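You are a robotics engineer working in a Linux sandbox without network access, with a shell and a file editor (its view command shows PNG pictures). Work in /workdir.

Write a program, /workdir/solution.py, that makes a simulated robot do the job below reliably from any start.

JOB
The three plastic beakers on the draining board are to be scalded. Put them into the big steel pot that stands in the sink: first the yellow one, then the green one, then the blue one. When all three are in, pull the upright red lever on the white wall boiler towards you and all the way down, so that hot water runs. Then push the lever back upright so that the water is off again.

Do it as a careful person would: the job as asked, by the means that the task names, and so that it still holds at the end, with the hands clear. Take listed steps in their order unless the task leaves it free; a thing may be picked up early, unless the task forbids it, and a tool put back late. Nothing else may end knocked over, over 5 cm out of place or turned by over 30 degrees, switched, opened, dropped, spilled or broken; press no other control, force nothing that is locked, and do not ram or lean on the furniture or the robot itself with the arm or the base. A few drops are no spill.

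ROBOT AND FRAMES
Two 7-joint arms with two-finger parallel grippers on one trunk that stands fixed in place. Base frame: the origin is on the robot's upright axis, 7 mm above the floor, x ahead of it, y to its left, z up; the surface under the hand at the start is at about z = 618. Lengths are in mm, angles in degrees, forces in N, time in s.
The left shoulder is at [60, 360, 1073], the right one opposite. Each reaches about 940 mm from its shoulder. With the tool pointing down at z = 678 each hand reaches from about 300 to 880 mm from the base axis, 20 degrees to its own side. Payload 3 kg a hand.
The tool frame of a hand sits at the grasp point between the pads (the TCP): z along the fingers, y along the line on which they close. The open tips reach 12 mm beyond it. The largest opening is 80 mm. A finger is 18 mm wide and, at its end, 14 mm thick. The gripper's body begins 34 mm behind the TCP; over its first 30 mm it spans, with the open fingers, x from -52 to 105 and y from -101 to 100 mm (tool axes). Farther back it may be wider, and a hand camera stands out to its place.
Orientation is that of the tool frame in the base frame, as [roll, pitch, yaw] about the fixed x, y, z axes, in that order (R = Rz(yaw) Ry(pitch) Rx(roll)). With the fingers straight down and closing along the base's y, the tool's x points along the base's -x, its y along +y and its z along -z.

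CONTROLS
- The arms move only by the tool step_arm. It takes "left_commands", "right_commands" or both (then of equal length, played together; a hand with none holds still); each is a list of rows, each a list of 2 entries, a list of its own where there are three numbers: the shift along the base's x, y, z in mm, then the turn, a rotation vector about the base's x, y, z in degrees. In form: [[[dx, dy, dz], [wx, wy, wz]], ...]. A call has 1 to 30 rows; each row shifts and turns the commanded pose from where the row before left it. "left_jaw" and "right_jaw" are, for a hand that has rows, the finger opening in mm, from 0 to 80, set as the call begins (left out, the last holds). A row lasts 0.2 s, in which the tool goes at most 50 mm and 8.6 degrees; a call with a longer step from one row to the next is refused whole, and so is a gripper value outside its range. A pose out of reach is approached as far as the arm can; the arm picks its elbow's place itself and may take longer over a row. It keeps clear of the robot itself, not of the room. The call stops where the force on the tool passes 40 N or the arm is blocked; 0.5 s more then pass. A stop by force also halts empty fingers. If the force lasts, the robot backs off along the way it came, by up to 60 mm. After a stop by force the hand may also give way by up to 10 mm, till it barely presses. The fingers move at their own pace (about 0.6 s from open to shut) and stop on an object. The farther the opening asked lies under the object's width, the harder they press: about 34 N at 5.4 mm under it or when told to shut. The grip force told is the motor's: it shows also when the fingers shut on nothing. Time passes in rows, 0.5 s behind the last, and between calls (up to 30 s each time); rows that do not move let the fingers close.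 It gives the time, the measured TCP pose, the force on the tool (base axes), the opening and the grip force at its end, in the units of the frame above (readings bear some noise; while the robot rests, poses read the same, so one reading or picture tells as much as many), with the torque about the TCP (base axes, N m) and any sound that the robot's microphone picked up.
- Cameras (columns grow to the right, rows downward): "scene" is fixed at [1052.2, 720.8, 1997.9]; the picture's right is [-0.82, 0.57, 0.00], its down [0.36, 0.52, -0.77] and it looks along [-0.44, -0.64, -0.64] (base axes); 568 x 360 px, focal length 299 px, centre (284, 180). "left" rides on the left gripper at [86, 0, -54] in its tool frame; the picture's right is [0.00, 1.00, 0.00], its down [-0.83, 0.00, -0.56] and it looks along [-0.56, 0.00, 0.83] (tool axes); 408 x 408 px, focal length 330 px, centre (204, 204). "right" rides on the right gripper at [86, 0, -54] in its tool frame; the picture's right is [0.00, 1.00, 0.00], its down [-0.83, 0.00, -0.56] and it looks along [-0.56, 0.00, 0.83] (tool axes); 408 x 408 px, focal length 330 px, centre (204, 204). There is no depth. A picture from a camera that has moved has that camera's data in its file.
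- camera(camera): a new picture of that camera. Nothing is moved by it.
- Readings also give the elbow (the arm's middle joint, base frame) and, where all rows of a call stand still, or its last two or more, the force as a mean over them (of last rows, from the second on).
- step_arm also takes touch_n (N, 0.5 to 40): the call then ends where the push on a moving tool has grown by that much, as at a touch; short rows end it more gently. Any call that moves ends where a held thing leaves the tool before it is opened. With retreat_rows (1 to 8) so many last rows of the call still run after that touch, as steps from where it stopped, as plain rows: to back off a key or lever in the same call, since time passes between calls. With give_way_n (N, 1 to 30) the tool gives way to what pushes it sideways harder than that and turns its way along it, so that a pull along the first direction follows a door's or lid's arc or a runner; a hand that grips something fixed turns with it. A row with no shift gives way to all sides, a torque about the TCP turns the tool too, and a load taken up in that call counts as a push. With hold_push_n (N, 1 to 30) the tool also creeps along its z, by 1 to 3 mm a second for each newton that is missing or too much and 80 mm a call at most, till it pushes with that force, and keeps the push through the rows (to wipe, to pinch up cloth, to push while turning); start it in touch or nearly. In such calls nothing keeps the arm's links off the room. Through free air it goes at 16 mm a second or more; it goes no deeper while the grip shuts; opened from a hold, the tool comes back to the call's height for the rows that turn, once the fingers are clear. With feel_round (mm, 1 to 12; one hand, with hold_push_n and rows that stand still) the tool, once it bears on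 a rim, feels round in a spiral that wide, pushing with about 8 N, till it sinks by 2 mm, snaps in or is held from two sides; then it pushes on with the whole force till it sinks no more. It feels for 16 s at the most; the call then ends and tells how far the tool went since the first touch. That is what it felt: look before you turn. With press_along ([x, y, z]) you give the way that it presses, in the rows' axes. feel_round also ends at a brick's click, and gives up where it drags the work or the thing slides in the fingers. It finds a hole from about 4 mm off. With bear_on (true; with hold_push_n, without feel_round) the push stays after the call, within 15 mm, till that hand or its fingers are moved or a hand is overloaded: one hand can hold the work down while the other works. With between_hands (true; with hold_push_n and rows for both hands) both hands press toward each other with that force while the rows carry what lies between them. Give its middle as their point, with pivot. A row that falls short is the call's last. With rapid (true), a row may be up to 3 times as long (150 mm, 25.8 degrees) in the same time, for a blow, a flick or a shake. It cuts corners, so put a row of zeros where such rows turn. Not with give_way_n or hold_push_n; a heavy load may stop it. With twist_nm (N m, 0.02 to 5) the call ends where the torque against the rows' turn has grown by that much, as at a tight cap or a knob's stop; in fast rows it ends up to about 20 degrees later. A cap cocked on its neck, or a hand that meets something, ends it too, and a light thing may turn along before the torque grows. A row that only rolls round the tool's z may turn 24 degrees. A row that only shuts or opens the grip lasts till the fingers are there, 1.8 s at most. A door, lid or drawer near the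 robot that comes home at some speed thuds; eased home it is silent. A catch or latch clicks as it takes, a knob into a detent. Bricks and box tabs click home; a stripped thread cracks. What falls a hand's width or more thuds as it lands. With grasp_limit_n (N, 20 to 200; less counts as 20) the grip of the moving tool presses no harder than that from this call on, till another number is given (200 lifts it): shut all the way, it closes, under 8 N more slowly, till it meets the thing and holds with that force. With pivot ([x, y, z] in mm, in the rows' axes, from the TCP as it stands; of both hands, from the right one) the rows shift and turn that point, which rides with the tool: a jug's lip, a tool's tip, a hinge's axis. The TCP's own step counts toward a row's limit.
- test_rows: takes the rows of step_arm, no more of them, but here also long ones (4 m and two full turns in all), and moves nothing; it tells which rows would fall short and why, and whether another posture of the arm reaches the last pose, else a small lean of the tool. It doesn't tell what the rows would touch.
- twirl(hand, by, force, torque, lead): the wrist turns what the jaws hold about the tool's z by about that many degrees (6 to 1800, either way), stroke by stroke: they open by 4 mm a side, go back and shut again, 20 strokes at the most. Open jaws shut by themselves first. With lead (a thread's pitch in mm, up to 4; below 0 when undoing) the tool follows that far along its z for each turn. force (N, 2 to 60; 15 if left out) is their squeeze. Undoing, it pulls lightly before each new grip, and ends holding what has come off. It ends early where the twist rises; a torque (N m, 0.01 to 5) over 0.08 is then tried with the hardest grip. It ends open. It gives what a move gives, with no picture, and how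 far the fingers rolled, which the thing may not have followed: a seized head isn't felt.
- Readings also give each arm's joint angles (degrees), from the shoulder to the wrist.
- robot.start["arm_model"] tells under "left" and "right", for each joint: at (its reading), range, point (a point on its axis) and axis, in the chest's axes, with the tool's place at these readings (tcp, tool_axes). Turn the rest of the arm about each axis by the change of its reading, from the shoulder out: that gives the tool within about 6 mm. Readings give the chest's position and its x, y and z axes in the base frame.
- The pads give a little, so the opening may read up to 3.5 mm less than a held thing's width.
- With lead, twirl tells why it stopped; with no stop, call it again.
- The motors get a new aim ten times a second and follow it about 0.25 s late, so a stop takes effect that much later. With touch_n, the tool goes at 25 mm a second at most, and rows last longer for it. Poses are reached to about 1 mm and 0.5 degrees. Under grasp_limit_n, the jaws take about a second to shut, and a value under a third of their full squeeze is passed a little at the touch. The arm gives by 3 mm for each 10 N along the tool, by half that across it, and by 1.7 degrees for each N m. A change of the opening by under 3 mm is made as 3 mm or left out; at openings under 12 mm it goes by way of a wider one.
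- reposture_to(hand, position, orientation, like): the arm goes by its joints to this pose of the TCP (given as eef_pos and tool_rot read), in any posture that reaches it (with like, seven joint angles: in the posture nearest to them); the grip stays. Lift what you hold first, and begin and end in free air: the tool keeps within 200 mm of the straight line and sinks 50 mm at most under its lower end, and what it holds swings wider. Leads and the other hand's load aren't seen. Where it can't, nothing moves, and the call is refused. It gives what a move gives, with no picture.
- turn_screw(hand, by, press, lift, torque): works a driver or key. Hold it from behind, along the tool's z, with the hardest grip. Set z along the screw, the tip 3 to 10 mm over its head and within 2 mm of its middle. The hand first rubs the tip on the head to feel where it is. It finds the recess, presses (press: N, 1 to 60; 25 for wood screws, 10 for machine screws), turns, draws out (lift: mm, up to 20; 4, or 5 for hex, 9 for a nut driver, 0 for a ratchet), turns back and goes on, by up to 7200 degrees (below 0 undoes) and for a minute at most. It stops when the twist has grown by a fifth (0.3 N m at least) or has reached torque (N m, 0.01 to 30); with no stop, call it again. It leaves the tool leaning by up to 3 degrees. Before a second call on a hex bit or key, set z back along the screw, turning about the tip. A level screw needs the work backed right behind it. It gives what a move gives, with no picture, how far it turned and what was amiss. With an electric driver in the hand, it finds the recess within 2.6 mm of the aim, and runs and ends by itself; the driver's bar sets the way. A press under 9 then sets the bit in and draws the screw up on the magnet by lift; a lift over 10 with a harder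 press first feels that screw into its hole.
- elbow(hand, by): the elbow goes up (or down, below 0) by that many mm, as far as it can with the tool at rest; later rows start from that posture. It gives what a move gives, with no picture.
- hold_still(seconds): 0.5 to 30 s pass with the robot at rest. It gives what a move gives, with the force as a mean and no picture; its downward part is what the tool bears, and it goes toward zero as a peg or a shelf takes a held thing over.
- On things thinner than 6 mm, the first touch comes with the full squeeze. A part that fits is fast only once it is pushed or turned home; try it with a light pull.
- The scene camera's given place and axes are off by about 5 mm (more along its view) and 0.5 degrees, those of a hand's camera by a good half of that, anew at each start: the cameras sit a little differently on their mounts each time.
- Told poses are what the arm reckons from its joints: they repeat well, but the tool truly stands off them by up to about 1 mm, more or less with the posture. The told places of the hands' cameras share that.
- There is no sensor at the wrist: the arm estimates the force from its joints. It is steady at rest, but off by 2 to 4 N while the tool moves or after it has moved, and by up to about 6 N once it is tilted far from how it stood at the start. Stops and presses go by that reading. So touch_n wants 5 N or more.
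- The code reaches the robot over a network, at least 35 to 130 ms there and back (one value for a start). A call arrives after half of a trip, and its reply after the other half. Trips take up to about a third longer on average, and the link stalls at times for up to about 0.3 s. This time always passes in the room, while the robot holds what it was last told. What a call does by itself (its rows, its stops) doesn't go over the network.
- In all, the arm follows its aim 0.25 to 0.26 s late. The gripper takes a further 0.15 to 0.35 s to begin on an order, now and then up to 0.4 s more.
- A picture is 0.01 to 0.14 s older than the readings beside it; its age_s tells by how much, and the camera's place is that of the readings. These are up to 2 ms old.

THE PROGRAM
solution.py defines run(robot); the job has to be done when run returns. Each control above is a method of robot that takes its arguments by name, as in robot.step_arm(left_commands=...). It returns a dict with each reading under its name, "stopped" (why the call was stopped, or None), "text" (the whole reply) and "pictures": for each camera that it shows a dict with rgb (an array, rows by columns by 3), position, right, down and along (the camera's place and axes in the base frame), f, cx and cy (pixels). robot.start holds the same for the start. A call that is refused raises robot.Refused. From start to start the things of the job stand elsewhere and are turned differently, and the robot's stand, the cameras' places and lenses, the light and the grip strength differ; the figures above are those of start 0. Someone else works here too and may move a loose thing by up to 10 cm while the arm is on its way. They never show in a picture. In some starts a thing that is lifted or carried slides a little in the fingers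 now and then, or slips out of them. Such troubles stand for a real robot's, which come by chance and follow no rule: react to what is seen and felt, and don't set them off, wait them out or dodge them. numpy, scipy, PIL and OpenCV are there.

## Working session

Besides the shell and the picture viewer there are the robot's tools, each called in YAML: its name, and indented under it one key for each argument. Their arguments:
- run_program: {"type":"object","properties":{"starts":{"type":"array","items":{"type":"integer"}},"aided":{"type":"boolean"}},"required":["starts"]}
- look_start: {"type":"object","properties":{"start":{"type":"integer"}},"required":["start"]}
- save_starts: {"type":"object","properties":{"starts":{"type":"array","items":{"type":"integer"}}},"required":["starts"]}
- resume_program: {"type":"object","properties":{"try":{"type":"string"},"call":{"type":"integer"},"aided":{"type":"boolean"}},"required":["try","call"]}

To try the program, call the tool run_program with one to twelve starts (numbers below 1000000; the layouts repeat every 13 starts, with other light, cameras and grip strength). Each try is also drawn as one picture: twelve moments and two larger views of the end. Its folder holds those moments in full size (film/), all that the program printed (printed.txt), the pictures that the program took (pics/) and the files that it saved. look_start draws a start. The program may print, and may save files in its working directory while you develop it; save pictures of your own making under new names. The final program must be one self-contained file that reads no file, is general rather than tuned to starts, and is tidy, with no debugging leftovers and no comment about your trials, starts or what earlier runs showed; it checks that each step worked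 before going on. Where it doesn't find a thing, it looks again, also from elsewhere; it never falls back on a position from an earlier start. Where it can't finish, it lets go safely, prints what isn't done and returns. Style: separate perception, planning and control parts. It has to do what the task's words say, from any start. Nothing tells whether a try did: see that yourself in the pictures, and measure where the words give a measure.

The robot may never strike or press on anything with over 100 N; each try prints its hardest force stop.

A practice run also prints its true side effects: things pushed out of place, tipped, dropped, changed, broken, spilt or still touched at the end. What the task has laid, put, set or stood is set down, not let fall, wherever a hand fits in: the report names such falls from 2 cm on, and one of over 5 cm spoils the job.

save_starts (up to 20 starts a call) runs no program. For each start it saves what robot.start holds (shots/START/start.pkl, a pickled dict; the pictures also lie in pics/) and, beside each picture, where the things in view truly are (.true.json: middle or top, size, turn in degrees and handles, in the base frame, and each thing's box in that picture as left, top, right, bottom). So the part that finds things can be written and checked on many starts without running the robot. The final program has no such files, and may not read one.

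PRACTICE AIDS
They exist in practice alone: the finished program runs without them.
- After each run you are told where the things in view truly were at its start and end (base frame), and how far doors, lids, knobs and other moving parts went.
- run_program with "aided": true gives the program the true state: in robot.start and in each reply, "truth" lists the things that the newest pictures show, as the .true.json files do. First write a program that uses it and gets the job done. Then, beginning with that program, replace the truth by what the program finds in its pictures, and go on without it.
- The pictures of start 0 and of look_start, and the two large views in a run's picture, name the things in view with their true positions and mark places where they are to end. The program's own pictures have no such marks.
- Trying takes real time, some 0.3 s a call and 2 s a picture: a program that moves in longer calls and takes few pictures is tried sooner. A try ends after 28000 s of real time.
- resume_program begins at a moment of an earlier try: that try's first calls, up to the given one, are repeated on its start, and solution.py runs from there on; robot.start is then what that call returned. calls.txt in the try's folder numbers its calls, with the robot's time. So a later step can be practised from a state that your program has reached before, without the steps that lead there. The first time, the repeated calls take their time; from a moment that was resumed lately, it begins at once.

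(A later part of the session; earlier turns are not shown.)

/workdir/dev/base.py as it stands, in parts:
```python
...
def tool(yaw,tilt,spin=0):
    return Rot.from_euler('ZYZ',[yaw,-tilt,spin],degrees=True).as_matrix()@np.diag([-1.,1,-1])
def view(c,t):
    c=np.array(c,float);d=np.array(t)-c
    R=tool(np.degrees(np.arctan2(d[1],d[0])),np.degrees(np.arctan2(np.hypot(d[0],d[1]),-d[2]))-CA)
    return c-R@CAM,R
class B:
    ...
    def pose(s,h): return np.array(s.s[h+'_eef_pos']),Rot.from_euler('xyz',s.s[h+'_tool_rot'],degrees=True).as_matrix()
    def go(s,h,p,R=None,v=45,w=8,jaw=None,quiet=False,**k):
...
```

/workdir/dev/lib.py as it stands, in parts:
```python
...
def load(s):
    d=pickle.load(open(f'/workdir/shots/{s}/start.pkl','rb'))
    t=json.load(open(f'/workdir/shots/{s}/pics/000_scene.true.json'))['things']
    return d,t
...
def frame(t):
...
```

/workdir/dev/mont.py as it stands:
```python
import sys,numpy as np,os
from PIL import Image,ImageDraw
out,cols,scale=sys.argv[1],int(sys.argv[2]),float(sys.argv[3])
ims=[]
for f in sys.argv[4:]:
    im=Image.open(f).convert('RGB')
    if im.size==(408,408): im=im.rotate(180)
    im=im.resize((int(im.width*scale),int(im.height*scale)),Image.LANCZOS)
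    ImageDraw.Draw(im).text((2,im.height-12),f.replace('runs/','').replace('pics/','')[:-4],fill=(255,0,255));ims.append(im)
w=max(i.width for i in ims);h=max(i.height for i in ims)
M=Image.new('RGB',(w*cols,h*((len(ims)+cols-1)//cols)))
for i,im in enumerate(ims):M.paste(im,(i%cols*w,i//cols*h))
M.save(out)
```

run_program:
  starts: [0]
  aided: true

```text
start 0: the program ran to its end; ended at 264 s after 142 calls; force stops 2, the hardest at 47 N; side effects: wiper scrap was pushed out of place; picture: runs/009_start0/film.png
truly, at the start (base frame, mm): beaker middle [612.0, -166.0, 939.0], turned -1.0 degrees; stock pot top [809.0, -373.0, 628.0], turned -1.0 degrees; beaker middle [594.0, -41.0, 939.0], turned -1.0 degrees; beaker middle [608.0, 387.0, 939.0], turned -73.0 degrees; boiler tap middle [790.0, -292.0, 1480.0], turned to 0.0 degrees (shut 0.0, open 60.0); pot sink mixer spout middle [981.0, -321.0, 1263.0], turned to -18.0 degrees (shut -80.0, open 80.0); wiper paper roll middle [861.0, 285.0, 991.0], turned -1.0 degrees
truly, at the end (base frame, mm): beaker middle [826.0, -306.0, 676.0], turned -16.0 degrees; beaker middle [766.0, -373.0, 678.0], turned -37.0 degrees; beaker middle [863.0, -381.0, 679.0], turned -156.0 degrees; boiler tap middle [790.0, -292.0, 1480.0], turned to 0.0 degrees (shut 0.0, open 60.0)
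truly, parts that move: boiler tap turns from 0 (shut) to 60 (open) degrees: 0 at the start, 0 to 60 on the way, 0 at the end; pot sink mixer spout turns from -80 (shut) to 80 (open) degrees: -18 at the start, -18 to -18 on the way, -18 at the end; pot sink hot tap turns from 0 (shut) to 120 (open) degrees: 0 at the start, 0 to 0 on the way, 0 at the end; pot sink cold tap turns from 0 (shut) to 120 (open) degrees: 0 at the start, 0 to 0 on the way, 0 at the end; carton flap turns from 0 (shut) to 170 (open) degrees: 4 at the start, 4 to 4 on the way, 4 at the end; carton flap turns from 0 (shut) to 170 (open) degrees: 12 at the start, 12 to 12 on the way, 12 at the end; boiler stop valve turns from 0 (shut) to 90 (open) degrees: 90 at the start, 90 to 90 on the way, 90 at the end; carton flap turns from 0 (shut) to 170 (open) degrees: 4 at the start, 4 to 16 on the way, 4 at the end
1.6 38.4 -0.2 72.9 -7.7 58.5 58.6] got [-1.4 38.4 -0.4 72.7 -7.4 58.5 58.4] [0.5 0.  0.2]
   hold [ 1.2 -2.  -1. ] [-0.9  1.3  0.3] 4.5
   pot [ 806.2 -369.2  626.6] 0.78 0.32
   plan 0.1 [ 53.2 -13.9 -55.6  -0.2   0.1  -6.5  -1.    9.2] gap [14.4] [ -2.2  66.7  -0.3  70.  -12.2  31.7  63. ]
   stop: stopped in row 10 (right hand): the force on the tool changed by as mu [ 833.8 -400.3  716.2] [0.1 2.  0.1] 4.5
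   down [0.2 0.3 1.1] [0.1 2.  0.1] 4.5
   elbow [-6.2 34.7  8.  69.3 -4.  88.5  2.2] want [-0.8 34.5 -0.  69.2  0.2 88.5  0. ] got [-1.1 34.5  0.3 69.4  0.1 88.5  0.2] [ 0.  -0.5 -0.1]
   pot [ 805.  -367.5  626.7] 0.73 1.0
   in pot {'yellow': (array([18.3, 61.6, -0.7]), True), 'green': (array([-40.7,  -5.1,  -0.7]), True), 'blue': (array([ 55.4, -13.1,  -0.7]), True)}
lever Lever(pivot=array([ 791. , -292.6, 1455.6]), heading=-0.8689998773029624, angle=-0.36805490647943034)
   lever 54.0 50.5 [7.7 4.9 9.4] 18.1 [51.1]
   lever 57.0 53.28 11.64 [8.5 4.6 8.4] 18.1 [54.0]
   lever 59.0 54.82 11.06 [7.4 4.7 8.5] 18.1 [55.9]
   lever 61.0 56.88 10.87 [6.8 5.  8.7] 18.1 [57.8]
   lever 63.0 58.95 11.93 [7.9 5.  9.4] 18.1 [59.9]
   lever 65.0 59.18 19.87 [13.   5.  15.9] 18.1 [60.0]
   lever 67.0 59.23 25.42 [19.2  5.5 19.5] 18.1 [60.0]
   lever 69.0 59.23 29.43 [21.   6.  23.5] 18.1 [60.0]
   stop: stopped in row 1 (right hand): the force on the tool passed its limit  [ 744.  -291.2 1483.6] [-0.3  4.4  3.4] 18.1
   lever 71.0 59.23 3.1 [-0.3  4.4  3.4] 18.1 [59.9]
   stop: stopped in row 4 (right hand): the force on the tool passed its limit  [ 743.7 -291.2 1483.5] [0.1 3.7 2.1] 18.1
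   lever 73.0 59.48 2.02 [0.1 3.7 2.1] 18.1 [59.7]
   lever 6.0 9.99 [-14.4   5.5  -0.1] 18.1 [10.9]
   lever 3.0 7.56 14.5 [-14.5   4.7   0.9] 18.1 [8.6]
   lever 1.0 5.18 14.34 [-14.3   4.3   1. ] 18.1 [6.2]
   lever -1.0 3.61 15.28 [-15.2   4.4   1.1] 18.1 [4.6]
   lever -3.0 1.45 15.09 [-15.    4.1   0.9] 18.1 [2.6]
   lever -5.0 -0.3 15.1 [-15.    4.4   1.1] 18.1 [0.8]
   lever -7.0 -1.12 16.26 [-16.2   4.3   1. ] 18.1 [-0.0]
   lever -9.0 -1.22 21.37 [-21.6   4.9  -0.2] 18.1 [-0.0]
   lever -11.0 -1.22 28.56 [-29.8   4.   -3.9] 18.1 [-0.0]
   lever -13.0 -1.22 32.45 [-34.3   3.2  -4.5] 18.1 [-0.0]
lever Lever(pivot=array([ 791.2, -292.5, 1455.5]), heading=-0.8689998773029624, angle=-0.08703516554456421)
   elbow [ 22.2 -41.6 -25.1 117.2 -16.5 101.3  19.5] want [-20.1 -35.6  -0.  117.9   0.1  97.9  -0.2] got [-20.2 -35.7   0.1 118.    0.1  97.8  -0.4] [-0.1  0.3 -0.1]
```

View /workdir/runs/009_start0/film.png

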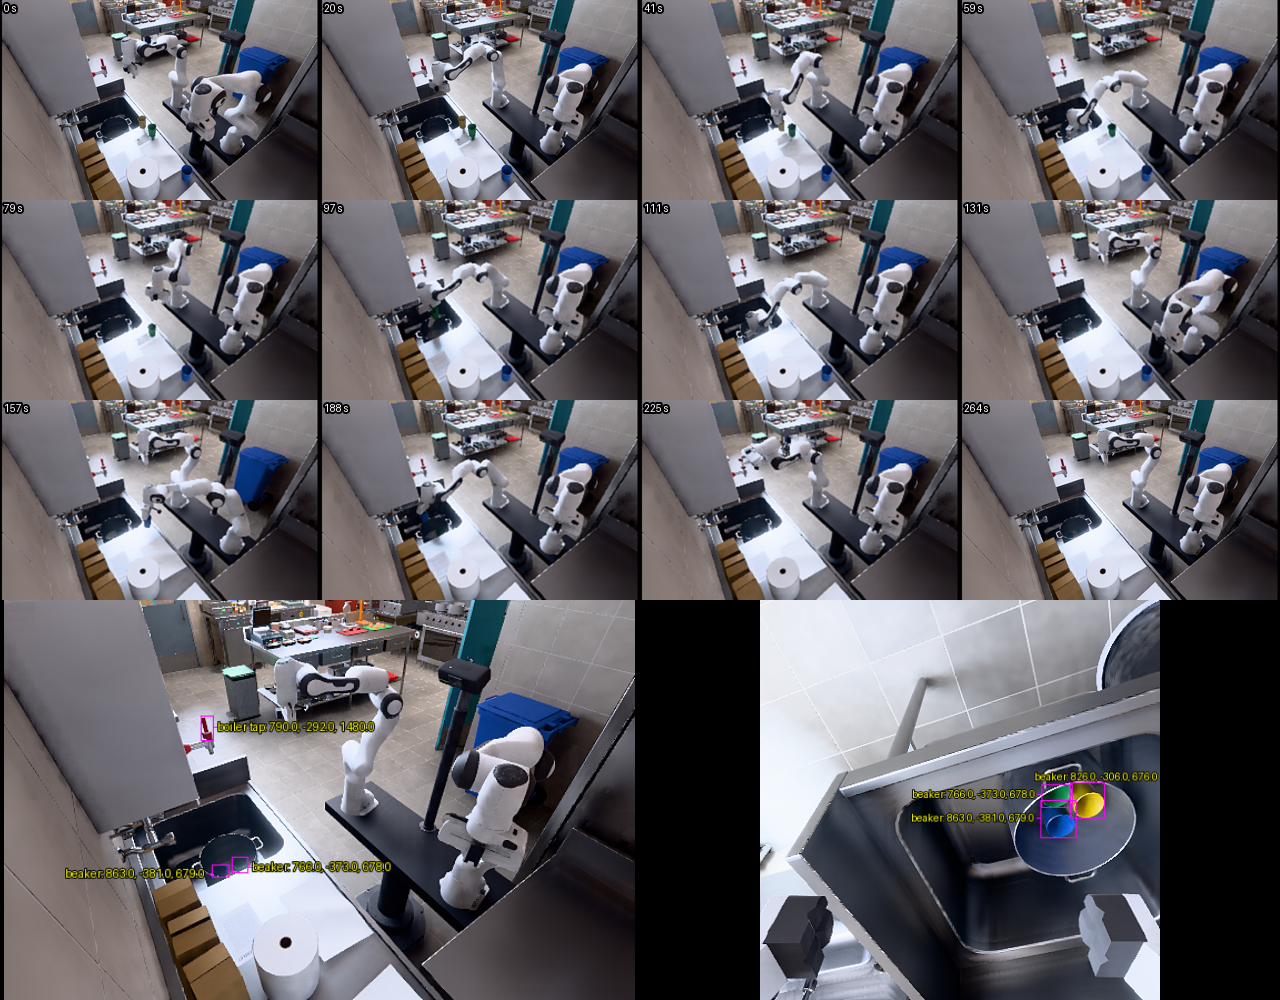

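```bash
cd /workdir && grep -v "lever\|elbow" runs/009_start0/printed.txt | cut -c1-200; grep -c elbow runs/009_start0/printed.txt; ls runs/009_start0 runs/009_start0/pics | grep -v json | tr '\n' ' '
```

```text
first right [ 804.6 -366.9  625.2] Sink(origin=array([ 824.9, -441.8,  885.7]), heading=-0.775634647520036) {'green': array([595.3, -50.3, 885.7]), 'blue': array([606.2, 386.5, 885.7])}
   pot [ 805.6 -366.7  626. ] 0.71 2.0
survey [ 805.6 -366.7  626. ] Sink(origin=array([ 826.5, -440. ,  886.5]), heading=-0.8689998773029624)
found yellow [ 611.3 -168.6  936.8] True
plan 0.5 [ 19.8  57.9 110.5   2.8  -0.6  -2.3   1.   13.6]
   near right [ 636.9 -140.2  936.8] shift [25.6 28.4  0. ] [  25.3    4.6  -12.1  118.4   17.5   60.4 -126. ]
   near right [ 636.7 -141.1  936.8] shift [-0.3 -0.9  0. ] [  25.    11.7  -10.7  108.4   17.1   65.2 -133.6]
   lifted 4.3 [-0.5  0.8 -1.5]
   hold [ 1.9  2.5 -0.7] [-1.3 -1.6  0.5] 4.2
   pot [ 808.8 -367.   626. ] 0.84 0.31
   plan 0.4 [ 21.3  57.6 111.9   2.4  -0.9  -3.    1.   12.5] gap [15.1] [  -0.6   65.3    0.3   69.4   25.3   47.3 -130.1]
   stop: stopped in row 9 (right hand): the force on the tool changed by as muc [ 799.8 -324.8  715.2] [1.  1.5 1.8] 4.2
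   down [ 0.3 -0.2  0.4] [1.  1.5 1.8] 4.2
   pot [ 805.2 -367.5  626.3] 0.68 1.0
   in pot {'yellow': (array([17.1, 61. , -0.3]), True)}
found green [593.1 -43.2 936.8] True
plan 0.3 [-39.8  -7.4 -85.3   0.2   0.3  -0.8   1.    1.6]
   near right [592.8 -42.  936.8] shift [-0.4  1.2  0. ] [32.1 22.6 -0.4 92.  -2.2 69.7 82.7]
   lifted 5.2 [ 1.2  0.7 -2. ]
   hold [ 1.8 -0.2  0. ] [-1.1  0.2  0. ] 5.2
   pot [ 805.8 -366.9  626.6] 0.77 0.42
   plan 0.3 [-40.1  -6.9 -85.5   0.    0.   -0.7   1.    1.9] gap [17.5] [-0.1 66.6 -0.2 65.1 -3.6 52.5 87.6]
   stop: stopped in row 8 (right hand): the force on the tool changed by as muc [ 797.1 -371.2  715.3] [0.1 0.7 0. ] 5.2
   down [ 0.   0.2 -1. ] [0.1 0.7 0. ] 5.2
   pot [ 805.1 -367.9  626.7] 0.72 1.0
   in pot {'yellow': (array([17.5, 61.7, -0.7]), True), 'green': (array([-40.7,  -5. ,  -0.7]), True)}
found blue [605.6 387.  936.8] True
plan 0.2 [ 52.5 -15.4 -56.4  -0.   -0.   -7.1  -1.   11.6]
relay left Beaker(foot=array([-0. , 24.3, 91.7]), axis=array([ 0. ,  0.1, -1. ])) [ 596.6 -105.5  886.5]
   near left [607.  386.3 936.8] shift [ 1.4 -0.6  0. ] [-11.6   3.3  13.6 119.8  -5.8  58.1  15. ]
   lifted 4.9 [ 0.  -0.6 -0.7]
   hold [ 1.9 -0.4  0. ] [-1.2  0.3  0. ] 4.9
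   stop: stopped in row 8 (left hand): the force on the tool changed by as much [ 572.2 -126.   977.2] [0.2 0.  2.6] 4.9
   down [-0.3 -0.3  1.2] [0.2 0.  2.6] 4.9
   near right [ 595.9 -106.   936.8] shift [-0.7 -0.5  0. ] [-14.8   0.3  40.2 126.8 -10.6  43.2  62.7]
   lifted 4.5 [ 0.1  1.1 -2.1]
   hold [ 1.2 -2.  -1. ] [-0.9  1.3  0.3] 4.5
   pot [ 806.2 -369.2  626.6] 0.78 0.32
   plan 0.1 [ 53.2 -13.9 -55.6  -0.2   0.1  -6.5  -1.    9.2] gap [14.4] [ -2.2  66.7  -0.3  70.  -12.2  31.7  63. ]
   stop: stopped in row 10 (right hand): the force on the tool changed by as mu [ 833.8 -400.3  716.2] [0.1 2.  0.1] 4.5
   down [0.2 0.3 1.1] [0.1 2.  0.1] 4.5
   pot [ 805.  -367.5  626.7] 0.73 1.0
   in pot {'yellow': (array([18.3, 61.6, -0.7]), True), 'green': (array([-40.7,  -5.1,  -0.7]), True), 'blue': (array([ 55.4, -13.1,  -0.7]), True)}
   stop: stopped in row 1 (right hand): the force on the tool passed its limit  [ 744.  -291.2 1483.6] [-0.3  4.4  3.4] 18.1
   stop: stopped in row 4 (right hand): the force on the tool passed its limit  [ 743.7 -291.2 1483.5] [0.1 3.7 2.1] 18.1
16
runs/009_start0: calls.txt film film.png pics printed.txt solution.py v01.pkl v02.pkl v03.pkl v04.pkl v05.pkl v06.pkl v07.pkl v08.pkl v09.pkl v10.pkl v11.pkl v12.pkl v13.pkl v14.pkl v15.pkl v16.pkl v17.pkl v18.pkl v19.pkl v20.pkl v21.pkl v22.pkl  runs/009_start0/pics: 000_left.png 000_right.png 000_scene.png 008_right.png 010_right.png 011_scene.png 014_right.png 017_right.png 020_right.png 022_right.png 032_right.png 046_right.png 050_right.png 053_right.png 063_right.png 077_right.png 083_left.png 088_left.png 097_left.png 109_right.png 118_right.png 131_right.png 133_right.png 135_right.png 168_right.png 170_right.png 
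```

```bash
cd /workdir && R=runs/009_start0; python dev/mont.py pics/m.png 4 0.9 $R/pics/014_right.png $R/pics/017_right.png $R/pics/032_right.png $R/pics/046_right.png $R/pics/050_right.png $R/pics/053_right.png $R/pics/097_left.png $R/pics/109_right.png; ls $R/film; sed -n 40,66p $R/calls.txt | cut -c1-150
```

```text
00_0s.png
01_20s.png
02_41s.png
03_59s.png
04_79s.png
05_97s.png
06_111s.png
07_131s.png
08_157s.png
09_188s.png
10_225s.png
11_264s.png
40 85.0 s step_arm
41 85.1 s camera
42 86.5 s step_arm
43 89.8 s step_arm
44 91.2 s step_arm
45 92.1 s step_arm
46 93.6 s step_arm
47 97.3 s step_arm
48 98.4 s reposture_to
49 98.4 s camera
50 99.8 s step_arm
51 103.2 s step_arm
52 108.3 s step_arm
53 110.5 s step_arm
54 111.7 s step_arm
55 116.6 s step_arm
56 118.5 s step_arm
57 122.0 s step_arm
58 123.1 s reposture_to
59 123.2 s camera
60 127.5 s step_arm
61 129.3 s reposture_to
62 131.2 s step_arm
63 132.1 s reposture_to
64 132.2 s camera
65 136.4 s step_arm
66 137.4 s reposture_to
```

View /workdir/pics/m.png

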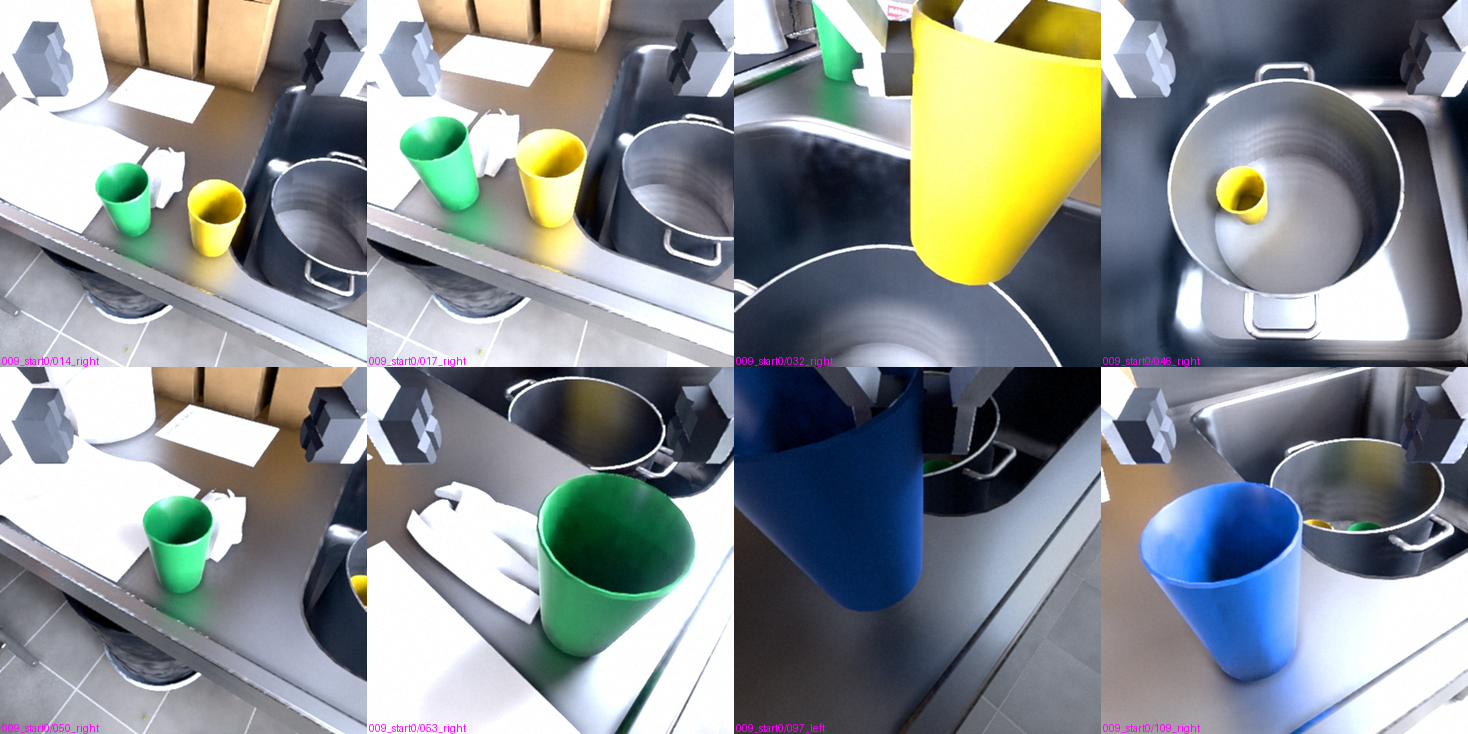

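```bash
cd /workdir && R=runs/009_start0; python - <<'EOF'
from PIL import Image
R='/workdir/runs/009_start0/film/'
ims=[Image.open(R+f) for f in ('04_79s.png','05_97s.png','06_111s.png')]
print(ims[0].size)
w,h=ims[0].size
M=Image.new('RGB',(1500,600))
for i,im in enumerate(ims): M.paste(im.crop((int(w*.15),int(h*.35),int(w*.6),h)).resize((500,int(500*.65*h/(.45*w))),Image.LANCZOS),(500*i,0))
M.save('/workdir/pics/m.png')
EOF
cp dev/base.py solution.py; cat >> solution.py <<'EOF'
def run(robot):
    b=B(robot)
    robot.camera(camera='right')
    b.go('right',b.pose('right')[0],jaw=0);b.go('right',b.pose('right')[0],jaw=0)
    robot.camera(camera='right')
    b.go('right',b.pose('right')[0]+[0,0,25],v=15)
    robot.camera(camera='right')
    b.go('right',b.pose('right')[0]+[0,0,30],v=15)
    robot.camera(camera='right')
    robot.hold_still(seconds=6)
    robot.camera(camera='right')
EOF
```

```text
(640, 400)
```

View /workdir/pics/m.png

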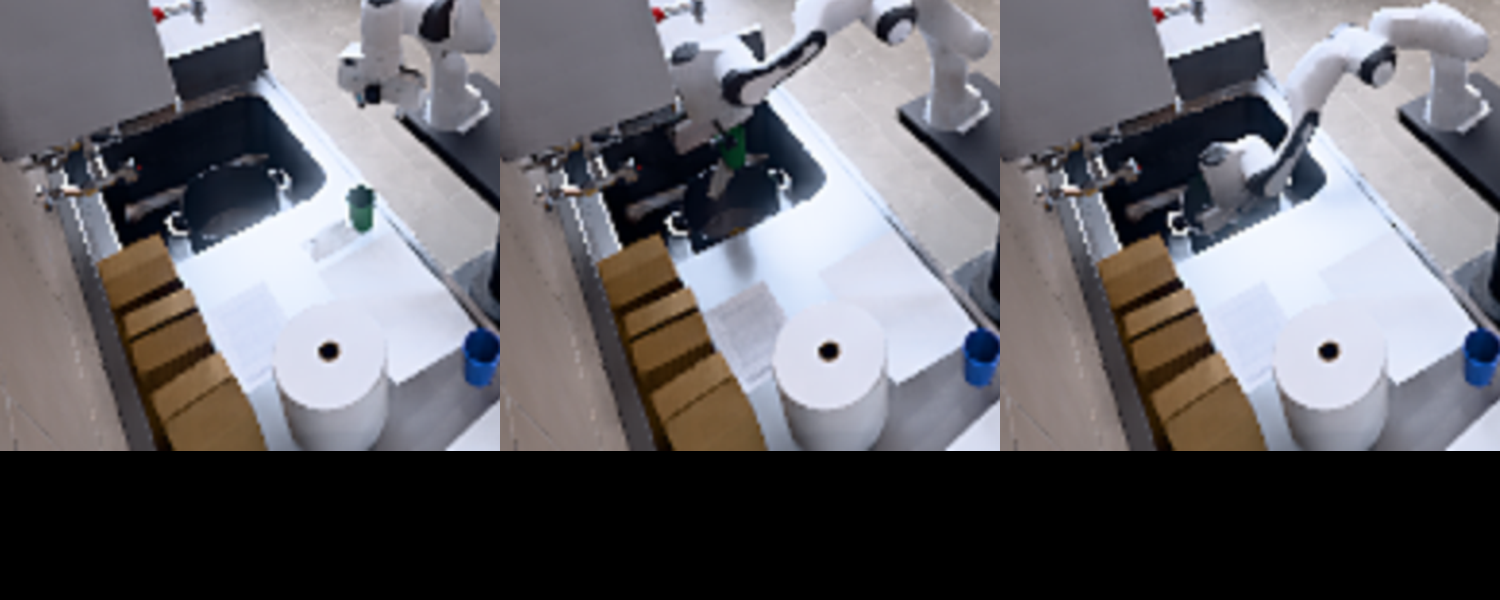

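resume_program:
  try: "009_start0"
  call: 43
  aided: true

```text
start 0: the program ran to its end; ended at 101 s after 10 calls; force stops 0; side effects: juice beaker is still touched; picture: runs/010_start0/film.png
truly, at the start (base frame, mm): beaker middle [612.0, -166.0, 939.0], turned -1.0 degrees; stock pot top [809.0, -373.0, 628.0], turned -1.0 degrees; beaker middle [594.0, -41.0, 939.0], turned -1.0 degrees; beaker middle [608.0, 387.0, 939.0], turned -73.0 degrees; boiler tap middle [790.0, -292.0, 1480.0], turned to 0.0 degrees (shut 0.0, open 60.0); pot sink mixer spout middle [981.0, -321.0, 1263.0], turned to -18.0 degrees (shut -80.0, open 80.0); wiper paper roll middle [861.0, 285.0, 991.0], turned -1.0 degrees
truly, at the end (base frame, mm): beaker middle [593.0, -42.0, 994.0], turned -2.0 degrees; beaker middle [608.0, 387.0, 939.0], turned -73.0 degrees; boiler tap middle [790.0, -292.0, 1480.0], turned to 0.0 degrees (shut 0.0, open 60.0); paper scrap middle [674.0, -44.0, 910.0], its own corners [[735.0, -73.0, 897.0], [733.0, -24.0, 903.0], [611.0, -7.0, 936.0], [651.0, -38.0, 890.0]], 43% lying open; torn paper towel middle [649.0, 173.0, 896.0], its own corners [[542.0, 18.0, 896.0], [751.0, 12.0, 890.0], [756.0, 326.0, 917.0], [548.0, 334.0, 891.0]], 100% lying open; fitting leaflet middle [924.0, 64.0, 889.0], its own corners [[853.0, -39.0, 889.0], [995.0, -38.0, 889.0], [995.0, 167.0, 889.0], [853.0, 166.0, 890.0]], 100% lying open; wiper paper roll middle [861.0, 285.0, 991.0], turned -1.0 degrees
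truly, parts that move: boiler tap turns from 0 (shut) to 60 (open) degrees: 0 at the start, 0 to 0 on the way, 0 at the end; pot sink mixer spout turns from -80 (shut) to 80 (open) degrees: -18 at the start, -18 to -18 on the way, -18 at the end; pot sink hot tap turns from 0 (shut) to 120 (open) degrees: 0 at the start, 0 to 0 on the way, 0 at the end; pot sink cold tap turns from 0 (shut) to 120 (open) degrees: 0 at the start, 0 to 0 on the way, 0 at the end; carton flap turns from 0 (shut) to 170 (open) degrees: 4 at the start, 4 to 4 on the way, 4 at the end; carton flap turns from 0 (shut) to 170 (open) degrees: 12 at the start, 12 to 12 on the way, 12 at the end; boiler stop valve turns from 0 (shut) to 90 (open) degrees: 90 at the start, 90 to 90 on the way, 90 at the end; carton flap turns from 0 (shut) to 170 (open) degrees: 4 at the start, 4 to 16 on the way, 16 at the end
91.2 right [616.8, -21.4, 976.1] [32.1, 25.4, -0.3, 96.7, -2.3, 62.2, 83.0] [1.1, 2.0, 0.7] 5.2 34.4 None []
92.0 right [616.8, -21.4, 976.2] [32.1, 25.4, -0.3, 96.7, -2.3, 62.2, 83.0] [0.9, 1.9, 0.8] 5.2 33.6 None []
92.9 right [617.1, -21.6, 1001.1] [32.1, 23.9, -0.3, 95.2, -2.3, 65.2, 82.9] [2.8, 1.4, -1.6] 5.2 34.4 None []
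93.9 right [616.7, -21.5, 1030.7] [32.1, 22.4, -0.3, 93.0, -2.3, 68.9, 82.8] [0.8, 0.6, 0.4] 5.2 34.5 None []
```

```bash
cd /workdir && R=runs/010_start0; ls $R/pics/*.png; python dev/mont.py pics/m.png 3 1.0 $(ls $R/pics/*right.png | tail -5) runs/009_start0/pics/063_right.png
```

```text
runs/010_start0/pics/057_right.png
runs/010_start0/pics/061_right.png
runs/010_start0/pics/063_right.png
runs/010_start0/pics/065_right.png
runs/010_start0/pics/068_right.png
```

View /workdir/pics/m.png

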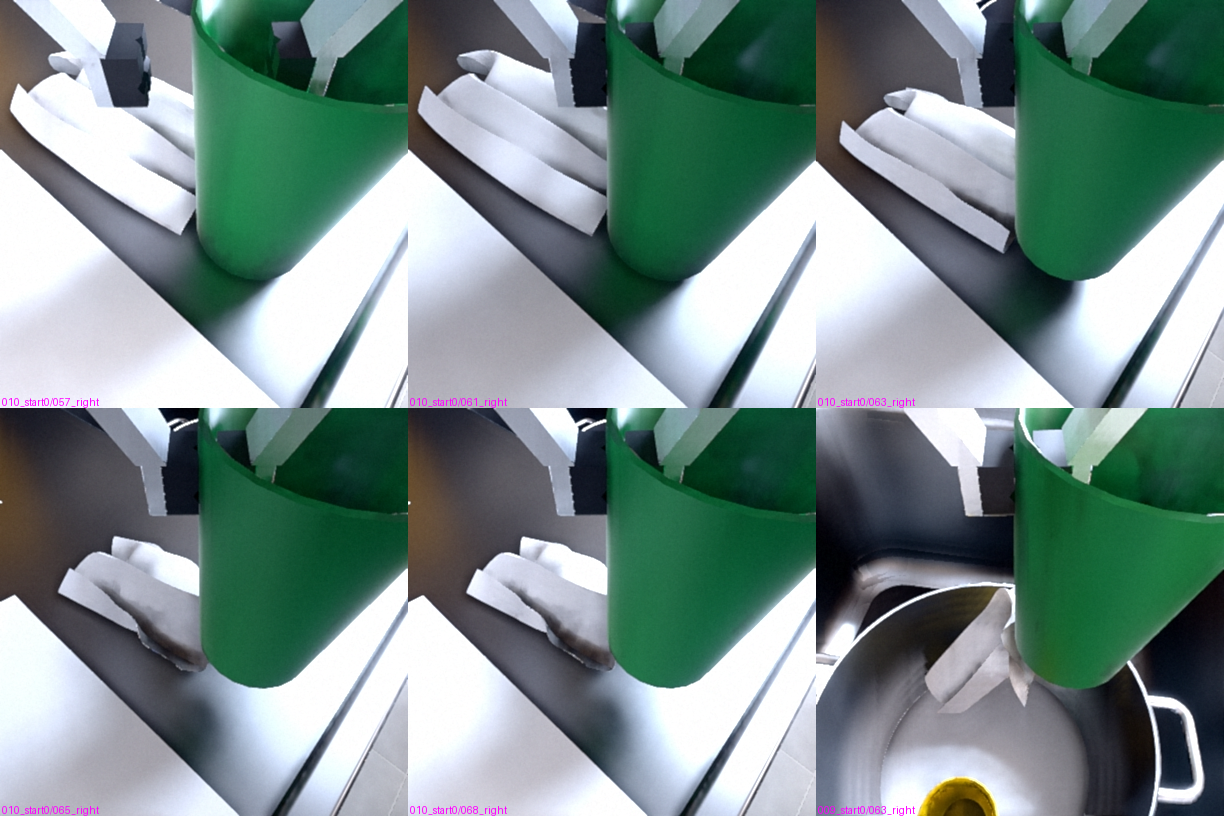

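```bash
cd /workdir && python - <<'EOF'
import sys,json,glob;sys.path.insert(0,'dev')
from lib import *
np.set_printoptions(suppress=True,precision=0,linewidth=200)
for s in range(0,40):
    d,t=load(s);o,R,yaw=frame(t)
    for c in ('left','right','scene'):
        for x in json.load(open(f'shots/{s}/pics/000_{c}.true.json'))['things']:
            if 'scrap' in x['name']:
                k=[k for k in x if 'corner' in k][0]
                print(s,c,((np.array(x[k])-o)@R-[-220,328,260.4]).round().tolist())
EOF
grep -l scrap runs/*/pics/*.json shots/*/pics/*.json | head
cp dev/base.py solution.py; cat >> solution.py <<'EOF'
def run(robot):
    b=B(robot)
    def tr():
        robot.camera(camera='right');b.s=robot.hold_still(seconds=0.5)
        print([{k:v for k,v in x.items() if k!='box'} for x in b.s['truth'] if 'scrap' in x['name']])
    tr()
    b.go('right',b.pose('right')[0],jaw=0,quiet=1);b.go('right',b.pose('right')[0],jaw=0,quiet=1)
    tr()
    b.go('right',b.pose('right')[0]+[-10,0,1],v=3,quiet=1)
    tr()
    b.go('right',b.pose('right')[0]+[-12,0,3],v=3,quiet=1)
    tr()
    b.go('right',b.pose('right')[0]+[0,0,50],v=15,quiet=1)
    tr()
EOF
```

```text
3 left [[152.0, 37.0, -0.0], [23.0, 30.0, -0.0], [30.0, -28.0, 18.0], [160.0, -18.0, 15.0]]
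3 right [[152.0, 37.0, -0.0], [23.0, 30.0, -0.0], [30.0, -28.0, 18.0], [160.0, -18.0, 15.0]]
3 scene [[152.0, 37.0, -0.0], [23.0, 30.0, -0.0], [30.0, -28.0, 18.0], [160.0, -18.0, 15.0]]
6 left [[152.0, 37.0, 0.0], [23.0, 30.0, 0.0], [30.0, -27.0, 18.0], [160.0, -18.0, 15.0]]
6 right [[152.0, 37.0, 0.0], [23.0, 30.0, 0.0], [30.0, -27.0, 18.0], [160.0, -18.0, 15.0]]
6 scene [[152.0, 37.0, 0.0], [23.0, 30.0, 0.0], [30.0, -27.0, 18.0], [160.0, -18.0, 15.0]]
8 left [[152.0, 37.0, 0.0], [23.0, 30.0, 0.0], [30.0, -27.0, 18.0], [160.0, -18.0, 15.0]]
8 right [[152.0, 37.0, 0.0], [23.0, 30.0, 0.0], [30.0, -27.0, 18.0], [160.0, -18.0, 15.0]]
8 scene [[152.0, 37.0, 0.0], [23.0, 30.0, 0.0], [30.0, -27.0, 18.0], [160.0, -18.0, 15.0]]
11 left [[151.0, 37.0, 1.0], [23.0, 30.0, 1.0], [30.0, -27.0, 18.0], [160.0, -18.0, 15.0]]
11 right [[151.0, 37.0, 1.0], [23.0, 30.0, 1.0], [30.0, -27.0, 18.0], [160.0, -18.0, 15.0]]
11 scene [[151.0, 37.0, 1.0], [23.0, 30.0, 1.0], [30.0, -27.0, 18.0], [160.0, -18.0, 15.0]]
14 left [[151.0, 38.0, 0.0], [23.0, 30.0, 0.0], [30.0, -27.0, 18.0], [159.0, -18.0, 15.0]]
14 right [[151.0, 38.0, 0.0], [23.0, 30.0, 0.0], [30.0, -27.0, 18.0], [159.0, -18.0, 15.0]]
14 scene [[151.0, 38.0, 0.0], [23.0, 30.0, 0.0], [30.0, -27.0, 18.0], [159.0, -18.0, 15.0]]
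15 left [[152.0, 37.0, 0.0], [23.0, 30.0, 0.0], [31.0, -27.0, 18.0], [160.0, -18.0, 15.0]]
15 right [[152.0, 37.0, 0.0], [23.0, 30.0, 0.0], [31.0, -27.0, 18.0], [160.0, -18.0, 15.0]]
15 scene [[152.0, 37.0, 0.0], [23.0, 30.0, 0.0], [31.0, -27.0, 18.0], [160.0, -18.0, 15.0]]
19 left [[152.0, 37.0, -0.0], [23.0, 30.0, -0.0], [30.0, -27.0, 18.0], [160.0, -18.0, 15.0]]
19 right [[152.0, 37.0, -0.0], [23.0, 30.0, -0.0], [30.0, -27.0, 18.0], [160.0, -18.0, 15.0]]
19 scene [[152.0, 37.0, -0.0], [23.0, 30.0, -0.0], [30.0, -27.0, 18.0], [160.0, -18.0, 15.0]]
26 left [[152.0, 37.0, 1.0], [24.0, 30.0, 1.0], [31.0, -27.0, 18.0], [160.0, -19.0, 15.0]]
26 right [[152.0, 37.0, 1.0], [24.0, 30.0, 1.0], [31.0, -27.0, 18.0], [160.0, -19.0, 15.0]]
26 scene [[152.0, 37.0, 1.0], [24.0, 30.0, 1.0], [31.0, -27.0, 18.0], [160.0, -19.0, 15.0]]
27 left [[151.0, 37.0, 1.0], [23.0, 30.0, 1.0], [30.0, -27.0, 18.0], [160.0, -18.0, 15.0]]
27 right [[151.0, 37.0, 1.0], [23.0, 30.0, 1.0], [30.0, -27.0, 18.0], [160.0, -18.0, 15.0]]
27 scene [[151.0, 37.0, 1.0], [23.0, 30.0, 1.0], [30.0, -27.0, 18.0], [160.0, -18.0, 15.0]]
32 left [[152.0, 37.0, 0.0], [23.0, 30.0, 0.0], [30.0, -27.0, 18.0], [160.0, -18.0, 15.0]]
32 right [[152.0, 37.0, 0.0], [23.0, 30.0, 0.0], [30.0, -27.0, 18.0], [160.0, -18.0, 15.0]]
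32 scene [[152.0, 37.0, 0.0], [23.0, 30.0, 0.0], [30.0, -27.0, 18.0], [160.0, -18.0, 15.0]]
34 left [[152.0, 37.0, 0.0], [23.0, 30.0, 0.0], [30.0, -27.0, 18.0], [160.0, -18.0, 15.0]]
34 right [[152.0, 37.0, 0.0], [23.0, 30.0, 0.0], [30.0, -27.0, 18.0], [160.0, -18.0, 15.0]]
34 scene [[152.0, 37.0, 0.0], [23.0, 30.0, 0.0], [30.0, -27.0, 18.0], [160.0, -18.0, 15.0]]
37 left [[151.0, 37.0, 0.0], [23.0, 30.0, 0.0], [30.0, -27.0, 18.0], [160.0, -18.0, 15.0]]
37 right [[151.0, 37.0, 0.0], [23.0, 30.0, 0.0], [30.0, -27.0, 18.0], [160.0, -18.0, 15.0]]
37 scene [[151.0, 37.0, 0.0], [23.0, 30.0, 0.0], [30.0, -27.0, 18.0], [160.0, -18.0, 15.0]]
shots/11/pics/000_left.true.json
shots/11/pics/000_right.true.json
shots/11/pics/000_scene.true.json
shots/14/pics/000_left.true.json
shots/14/pics/000_right.true.json
shots/14/pics/000_scene.true.json
shots/15/pics/000_left.true.json
shots/15/pics/000_right.true.json
shots/15/pics/000_scene.true.json
shots/19/pics/000_left.true.json
```

resume_program:
  try: "009_start0"
  call: 43
  aided: true

```text
start 0: the program ran to its end; ended at 101 s after 15 calls; force stops 0; side effects: wiper scrap was pushed out of place; juice beaker is still touched; picture: runs/011_start0/film.png
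truly, at the start (base frame, mm): beaker middle [612.0, -166.0, 939.0], turned -1.0 degrees; stock pot top [809.0, -373.0, 628.0], turned -1.0 degrees; beaker middle [594.0, -41.0, 939.0], turned -1.0 degrees; beaker middle [608.0, 387.0, 939.0], turned -73.0 degrees; boiler tap middle [790.0, -292.0, 1480.0], turned to 0.0 degrees (shut 0.0, open 60.0); pot sink mixer spout middle [981.0, -321.0, 1263.0], turned to -18.0 degrees (shut -80.0, open 80.0); wiper paper roll middle [861.0, 285.0, 991.0], turned -1.0 degrees
truly, at the end (base frame, mm): beaker middle [570.0, -42.0, 993.0], turned -2.0 degrees; beaker middle [608.0, 387.0, 939.0], turned -73.0 degrees; boiler tap middle [790.0, -292.0, 1480.0], turned to 0.0 degrees (shut 0.0, open 60.0); paper scrap middle [653.0, -41.0, 911.0], its own corners [[720.0, -57.0, 894.0], [704.0, 0.0, 907.0], [596.0, -5.0, 945.0], [625.0, -54.0, 889.0]], 47% lying open; torn paper towel middle [649.0, 173.0, 896.0], its own corners [[542.0, 18.0, 896.0], [751.0, 12.0, 890.0], [756.0, 326.0, 917.0], [548.0, 334.0, 891.0]], 100% lying open; fitting leaflet middle [924.0, 64.0, 889.0], its own corners [[853.0, -39.0, 889.0], [995.0, -38.0, 889.0], [995.0, 167.0, 889.0], [853.0, 166.0, 890.0]], 100% lying open; wiper paper roll middle [861.0, 285.0, 991.0], turned -1.0 degrees
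truly, parts that move: boiler tap turns from 0 (shut) to 60 (open) degrees: 0 at the start, 0 to 0 on the way, 0 at the end; pot sink mixer spout turns from -80 (shut) to 80 (open) degrees: -18 at the start, -18 to -18 on the way, -18 at the end
[{'name': 'paper scrap', 'centre': [685.0, -40.0, 901.0], 'corners': [[746.0, -7.0, 889.0], [617.0, -12.0, 889.0], [624.0, -69.0, 906.0], [754.0, -62.0, 903.0]], 'top_z': 923.0, 'own_corners': [[754.0, -62.0, 903.0], [746.0, -16.0, 907.0], [620.0, -30.0, 900.0], [642.0, -57.0, 889.0]], 'lies_open': 0.48}]
[{'name': 'paper scrap', 'centre': [683.0, -40.0, 901.0], 'corners': [[745.0, -5.0, 889.0], [616.0, -13.0, 889.0], [623.0, -71.0, 907.0], [753.0, -62.0, 905.0]], 'top_z': 923.0, 'own_corners': [[753.0, -62.0, 905.0], [744.0, -15.0, 908.0], [618.0, -30.0, 900.0], [643.0, -56.0, 889.0]], 'lies_open': 0.48}]
[{'name': 'paper scrap', 'centre': [677.0, -41.0, 899.0], 'corners': [[738.0, 0.0, 889.0], [608.0, -6.0, 889.0], [617.0, -76.0, 905.0], [741.0, -64.0, 903.0]], 'top_z': 921.0, 'own_corners': [[741.0, -64.0, 903.0], [738.0, -14.0, 905.0], [609.0, -23.0, 901.0], [644.0, -54.0, 889.0]], 'lies_open': 0.51}]
[{'name': 'paper scrap', 'centre': [666.0, -39.0, 899.0], 'corners': [[723.0, 5.0, 889.0], [594.0, -7.0, 889.0], [610.0, -81.0, 896.0], [733.0, -55.0, 900.0]], 'top_z': 917.0, 'own_corners': [[733.0, -55.0, 900.0], [724.0, -9.0, 904.0], [595.0, -22.0, 903.0], [642.0, -55.0, 891.0]], 'lies_open': 0.53}]
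[{'name': 'paper scrap', 'centre': [653.0, -41.0, 911.0], 'corners': [[698.0, 9.0, 889.0], [584.0, -13.0, 930.0], [596.0, -74.0, 910.0], [720.0, -57.0, 894.0]], 'top_z': 955.0, 'own_corners': [[720.0, -57.0, 894.0], [704.0, 0.0, 907.0], [596.0, -5.0, 945.0], [625.0, -54.0, 889.0]], 'lies_open': 0.47}]
```

```bash
cd /workdir && sed -n 34,42p runs/009_start0/calls.txt; cp dev/base.py solution.py; cat >> solution.py <<'EOF'
def run(robot):
    b=B(robot)
    def tr(tag):
        robot.camera(camera='right');b.s=robot.hold_still(seconds=0.5)
        print(tag,b.s['right_eef_pos'],b.s['right_contact_force'],[x.get('own_corners',x['centre']) for x in b.s['truth'] if 'scrap' in x['name'] or (x['name']=='beaker' and abs(x['centre'][1])<100)])
    b.go('right',*view((660,-190,1010),(625,-35,900)),quiet=1);tr('side')
    b.go('right',b.pose('right')[0]+[0,0,100],quiet=1)
    b.go('right',*view((580,-41,1130),(600,-41,900)),quiet=1);tr('top')
    R=tool(0,-30)
    b.go('right',(712,-40,1030),R,jaw=0,quiet=1)
    b.go('right',(712,-40,925),R,v=15,quiet=1)
    b.go('right',(712,-40,890),R,v=1.5,touch_n=5,quiet=1);tr('touch')
    b.go('right',b.pose('right')[0]+[0,0,-1],v=3,quiet=1)
    for k in range(3):
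        b.go('right',b.pose('right')[0]+[8,0,0],v=3,quiet=1);tr('drag')
    b.go('right',b.pose('right')[0]+[0,0,60],v=15,quiet=1);tr('up')
EOF
```

```text
34 73.4 s step_arm
35 74.8 s reposture_to
36 74.8 s camera
37 77.8 s step_arm
38 79.0 s reposture_to
39 79.1 s camera
40 85.0 s step_arm
41 85.1 s camera
42 86.5 s step_arm
```

resume_program:
  try: "009_start0"
  call: 39
  aided: true

```text
start 0: the program ran to its end; ended at 122 s after 27 calls; force stops 0; side effects: none; picture: runs/012_start0/film.png
truly, at the start (base frame, mm): beaker middle [612.0, -166.0, 939.0], turned -1.0 degrees; stock pot top [809.0, -373.0, 628.0], turned -1.0 degrees; beaker middle [594.0, -41.0, 939.0], turned -1.0 degrees; beaker middle [608.0, 387.0, 939.0], turned -73.0 degrees; boiler tap middle [790.0, -292.0, 1480.0], turned to 0.0 degrees (shut 0.0, open 60.0); pot sink mixer spout middle [981.0, -321.0, 1263.0], turned to -18.0 degrees (shut -80.0, open 80.0); wiper paper roll middle [861.0, 285.0, 991.0], turned -1.0 degrees
truly, at the end (base frame, mm): beaker middle [595.0, -41.0, 939.0], turned -1.0 degrees; beaker middle [608.0, 387.0, 939.0], turned -73.0 degrees; boiler tap middle [790.0, -292.0, 1480.0], turned to 0.0 degrees (shut 0.0, open 60.0); paper scrap middle [688.0, -46.0, 895.0], its own corners [[755.0, -79.0, 910.0], [746.0, -20.0, 899.0], [621.0, -31.0, 897.0], [660.0, -69.0, 889.0]], 57% lying open; torn paper towel middle [649.0, 173.0, 896.0], its own corners [[542.0, 18.0, 896.0], [751.0, 12.0, 890.0], [756.0, 326.0, 917.0], [548.0, 334.0, 891.0]], 100% lying open; fitting leaflet middle [924.0, 64.0, 889.0], its own corners [[853.0, -39.0, 889.0], [995.0, -38.0, 889.0], [995.0, 167.0, 889.0], [853.0, 166.0, 890.0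]], 100% lying open; small carton middle [1070.0, -66.0, 981.0], turned 0.0 degrees; wiper paper roll middle [861.0, 285.0, 991.0], turned -1.0 degrees; small carton middle [1064.0, 77.0, 978.0], turned -4.0 degrees; carton flap middle [1070.0, -35.0, 1081.0], turned to 12.0 degrees (shut 0.0, open 170.0); stock pot middle [808.0, -369.0, 723.0], turned -1.0 degrees; carton flap middle [1070.0, -97.0, 1077.0], turned to 4.0 degrees (shut 0.0, open 170.0); carton flap middle [1062.0, 45.0, 1078.0], turned to 16.0 degrees (shut 0.0, open 170.0); carton flap middle [1066.0, 108.0, 1073.0], turned to 6.0 degrees (shut 0.0, open 170.0); pot sink hot tap middle [1015.0, -267.0, 1129.0], turned to 0.0 degrees (shut 0.0, open 120.0)
truly, parts that move: boiler tap turns from 0 (shut) to 60 (open) degrees: 0 at the start, 0 to 0 on the way, 0 at the end; pot sink mixer spout turns from -80 (shut) to 80 (open) degrees: -18 at the start, -18 to -18 on the way, -18 at the end; pot sink hot tap turns from 0 (shut) to 120 (open) degrees: 0 at the start, 0 to 0 on the way, 0 at the end; pot sink cold tap turns from 0 (shut) to 120 (open) degrees: 0 at the start, 0 to 0 on the way, 0 at the end; carton flap turns from 0 (shut) to 170 (open) degrees: 4 at the start, 4 to 4 on the way, 4 at the end; carton flap turns from 0 (shut) to 170 (open) degrees: 12 at the start, 12 to 12 on the way, 12 at the end; boiler stop valve turns from 0 (shut) to 90 (open) degrees: 90 at the start, 90 to 90 on the way, 90 at the end; carton flap turns from 0 (shut) to 170 (open) degrees: 4 at the start, 4 to 4 on the way, 4 at the end
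side [638.4, -92.9, 991.4] [1.0, 0.5, -1.2] [[594.0, -41.0, 939.0], [[754.0, -62.0, 903.0], [746.0, -16.0, 907.0], [620.0, -30.0, 900.0], [642.0, -57.0, 889.0]]]
top [628.5, -39.6, 1040.5] [1.9, 1.5, 0.3] [[594.0, -41.0, 939.0], [[754.0, -62.0, 903.0], [746.0, -16.0, 907.0], [620.0, -30.0, 900.0], [642.0, -57.0, 889.0]]]
touch [692.6, -48.2, 904.9] [-0.1, 1.3, -0.5] [[594.0, -41.0, 939.0], [[752.0, -63.0, 906.0], [744.0, -17.0, 898.0], [620.0, -31.0, 897.0], [660.0, -70.0, 889.0]]]
drag [692.9, -48.8, 904.4] [-0.5, 1.9, 2.9] [[594.0, -41.0, 939.0], [[752.0, -64.0, 906.0], [744.0, -18.0, 898.0], [620.0, -32.0, 897.0], [660.0, -70.0, 889.0]]]
drag [693.5, -50.0, 904.6] [0.1, 2.2, 2.3] [[594.0, -41.0, 939.0], [[753.0, -65.0, 906.0], [745.0, -19.0, 899.0], [620.0, -32.0, 897.0], [661.0, -71.0, 889.0]]]
drag [693.7, -50.8, 904.6] [-0.3, 3.0, 4.3] [[595.0, -41.0, 939.0], [[753.0, -66.0, 906.0], [745.0, -20.0, 899.0], [621.0, -32.0, 897.0], [660.0, -73.0, 889.0]]]
up [692.2, -52.3, 924.7] [1.5, 1.0, -0.3] [[595.0, -41.0, 939.0], [[755.0, -79.0, 910.0], [746.0, -20.0, 899.0], [621.0, -31.0, 897.0], [660.0, -69.0, 889.0]]]
```

```bash
cd /workdir && R=runs/012_start0; python dev/mont.py pics/m.png 2 1.8 $(ls $R/pics/*right.png | head -2); python - <<'EOF'
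import sys;sys.path.insert(0,'dev')
from lib import *
d,t=load(0);print(d['arm_model']['right']['range'],d['arm_model']['left']['range'])
EOF
```

```text
[[-164.0, 164.0], [-99.0, 99.0], [-164.0, 164.0], [6.0, 174.0], [-164.0, 164.0], [-33.0, 179.0], [-209.0, 119.0]] [[-164.0, 164.0], [-99.0, 99.0], [-164.0, 164.0], [6.0, 174.0], [-164.0, 164.0], [-33.0, 179.0], [-209.0, 119.0]]
```

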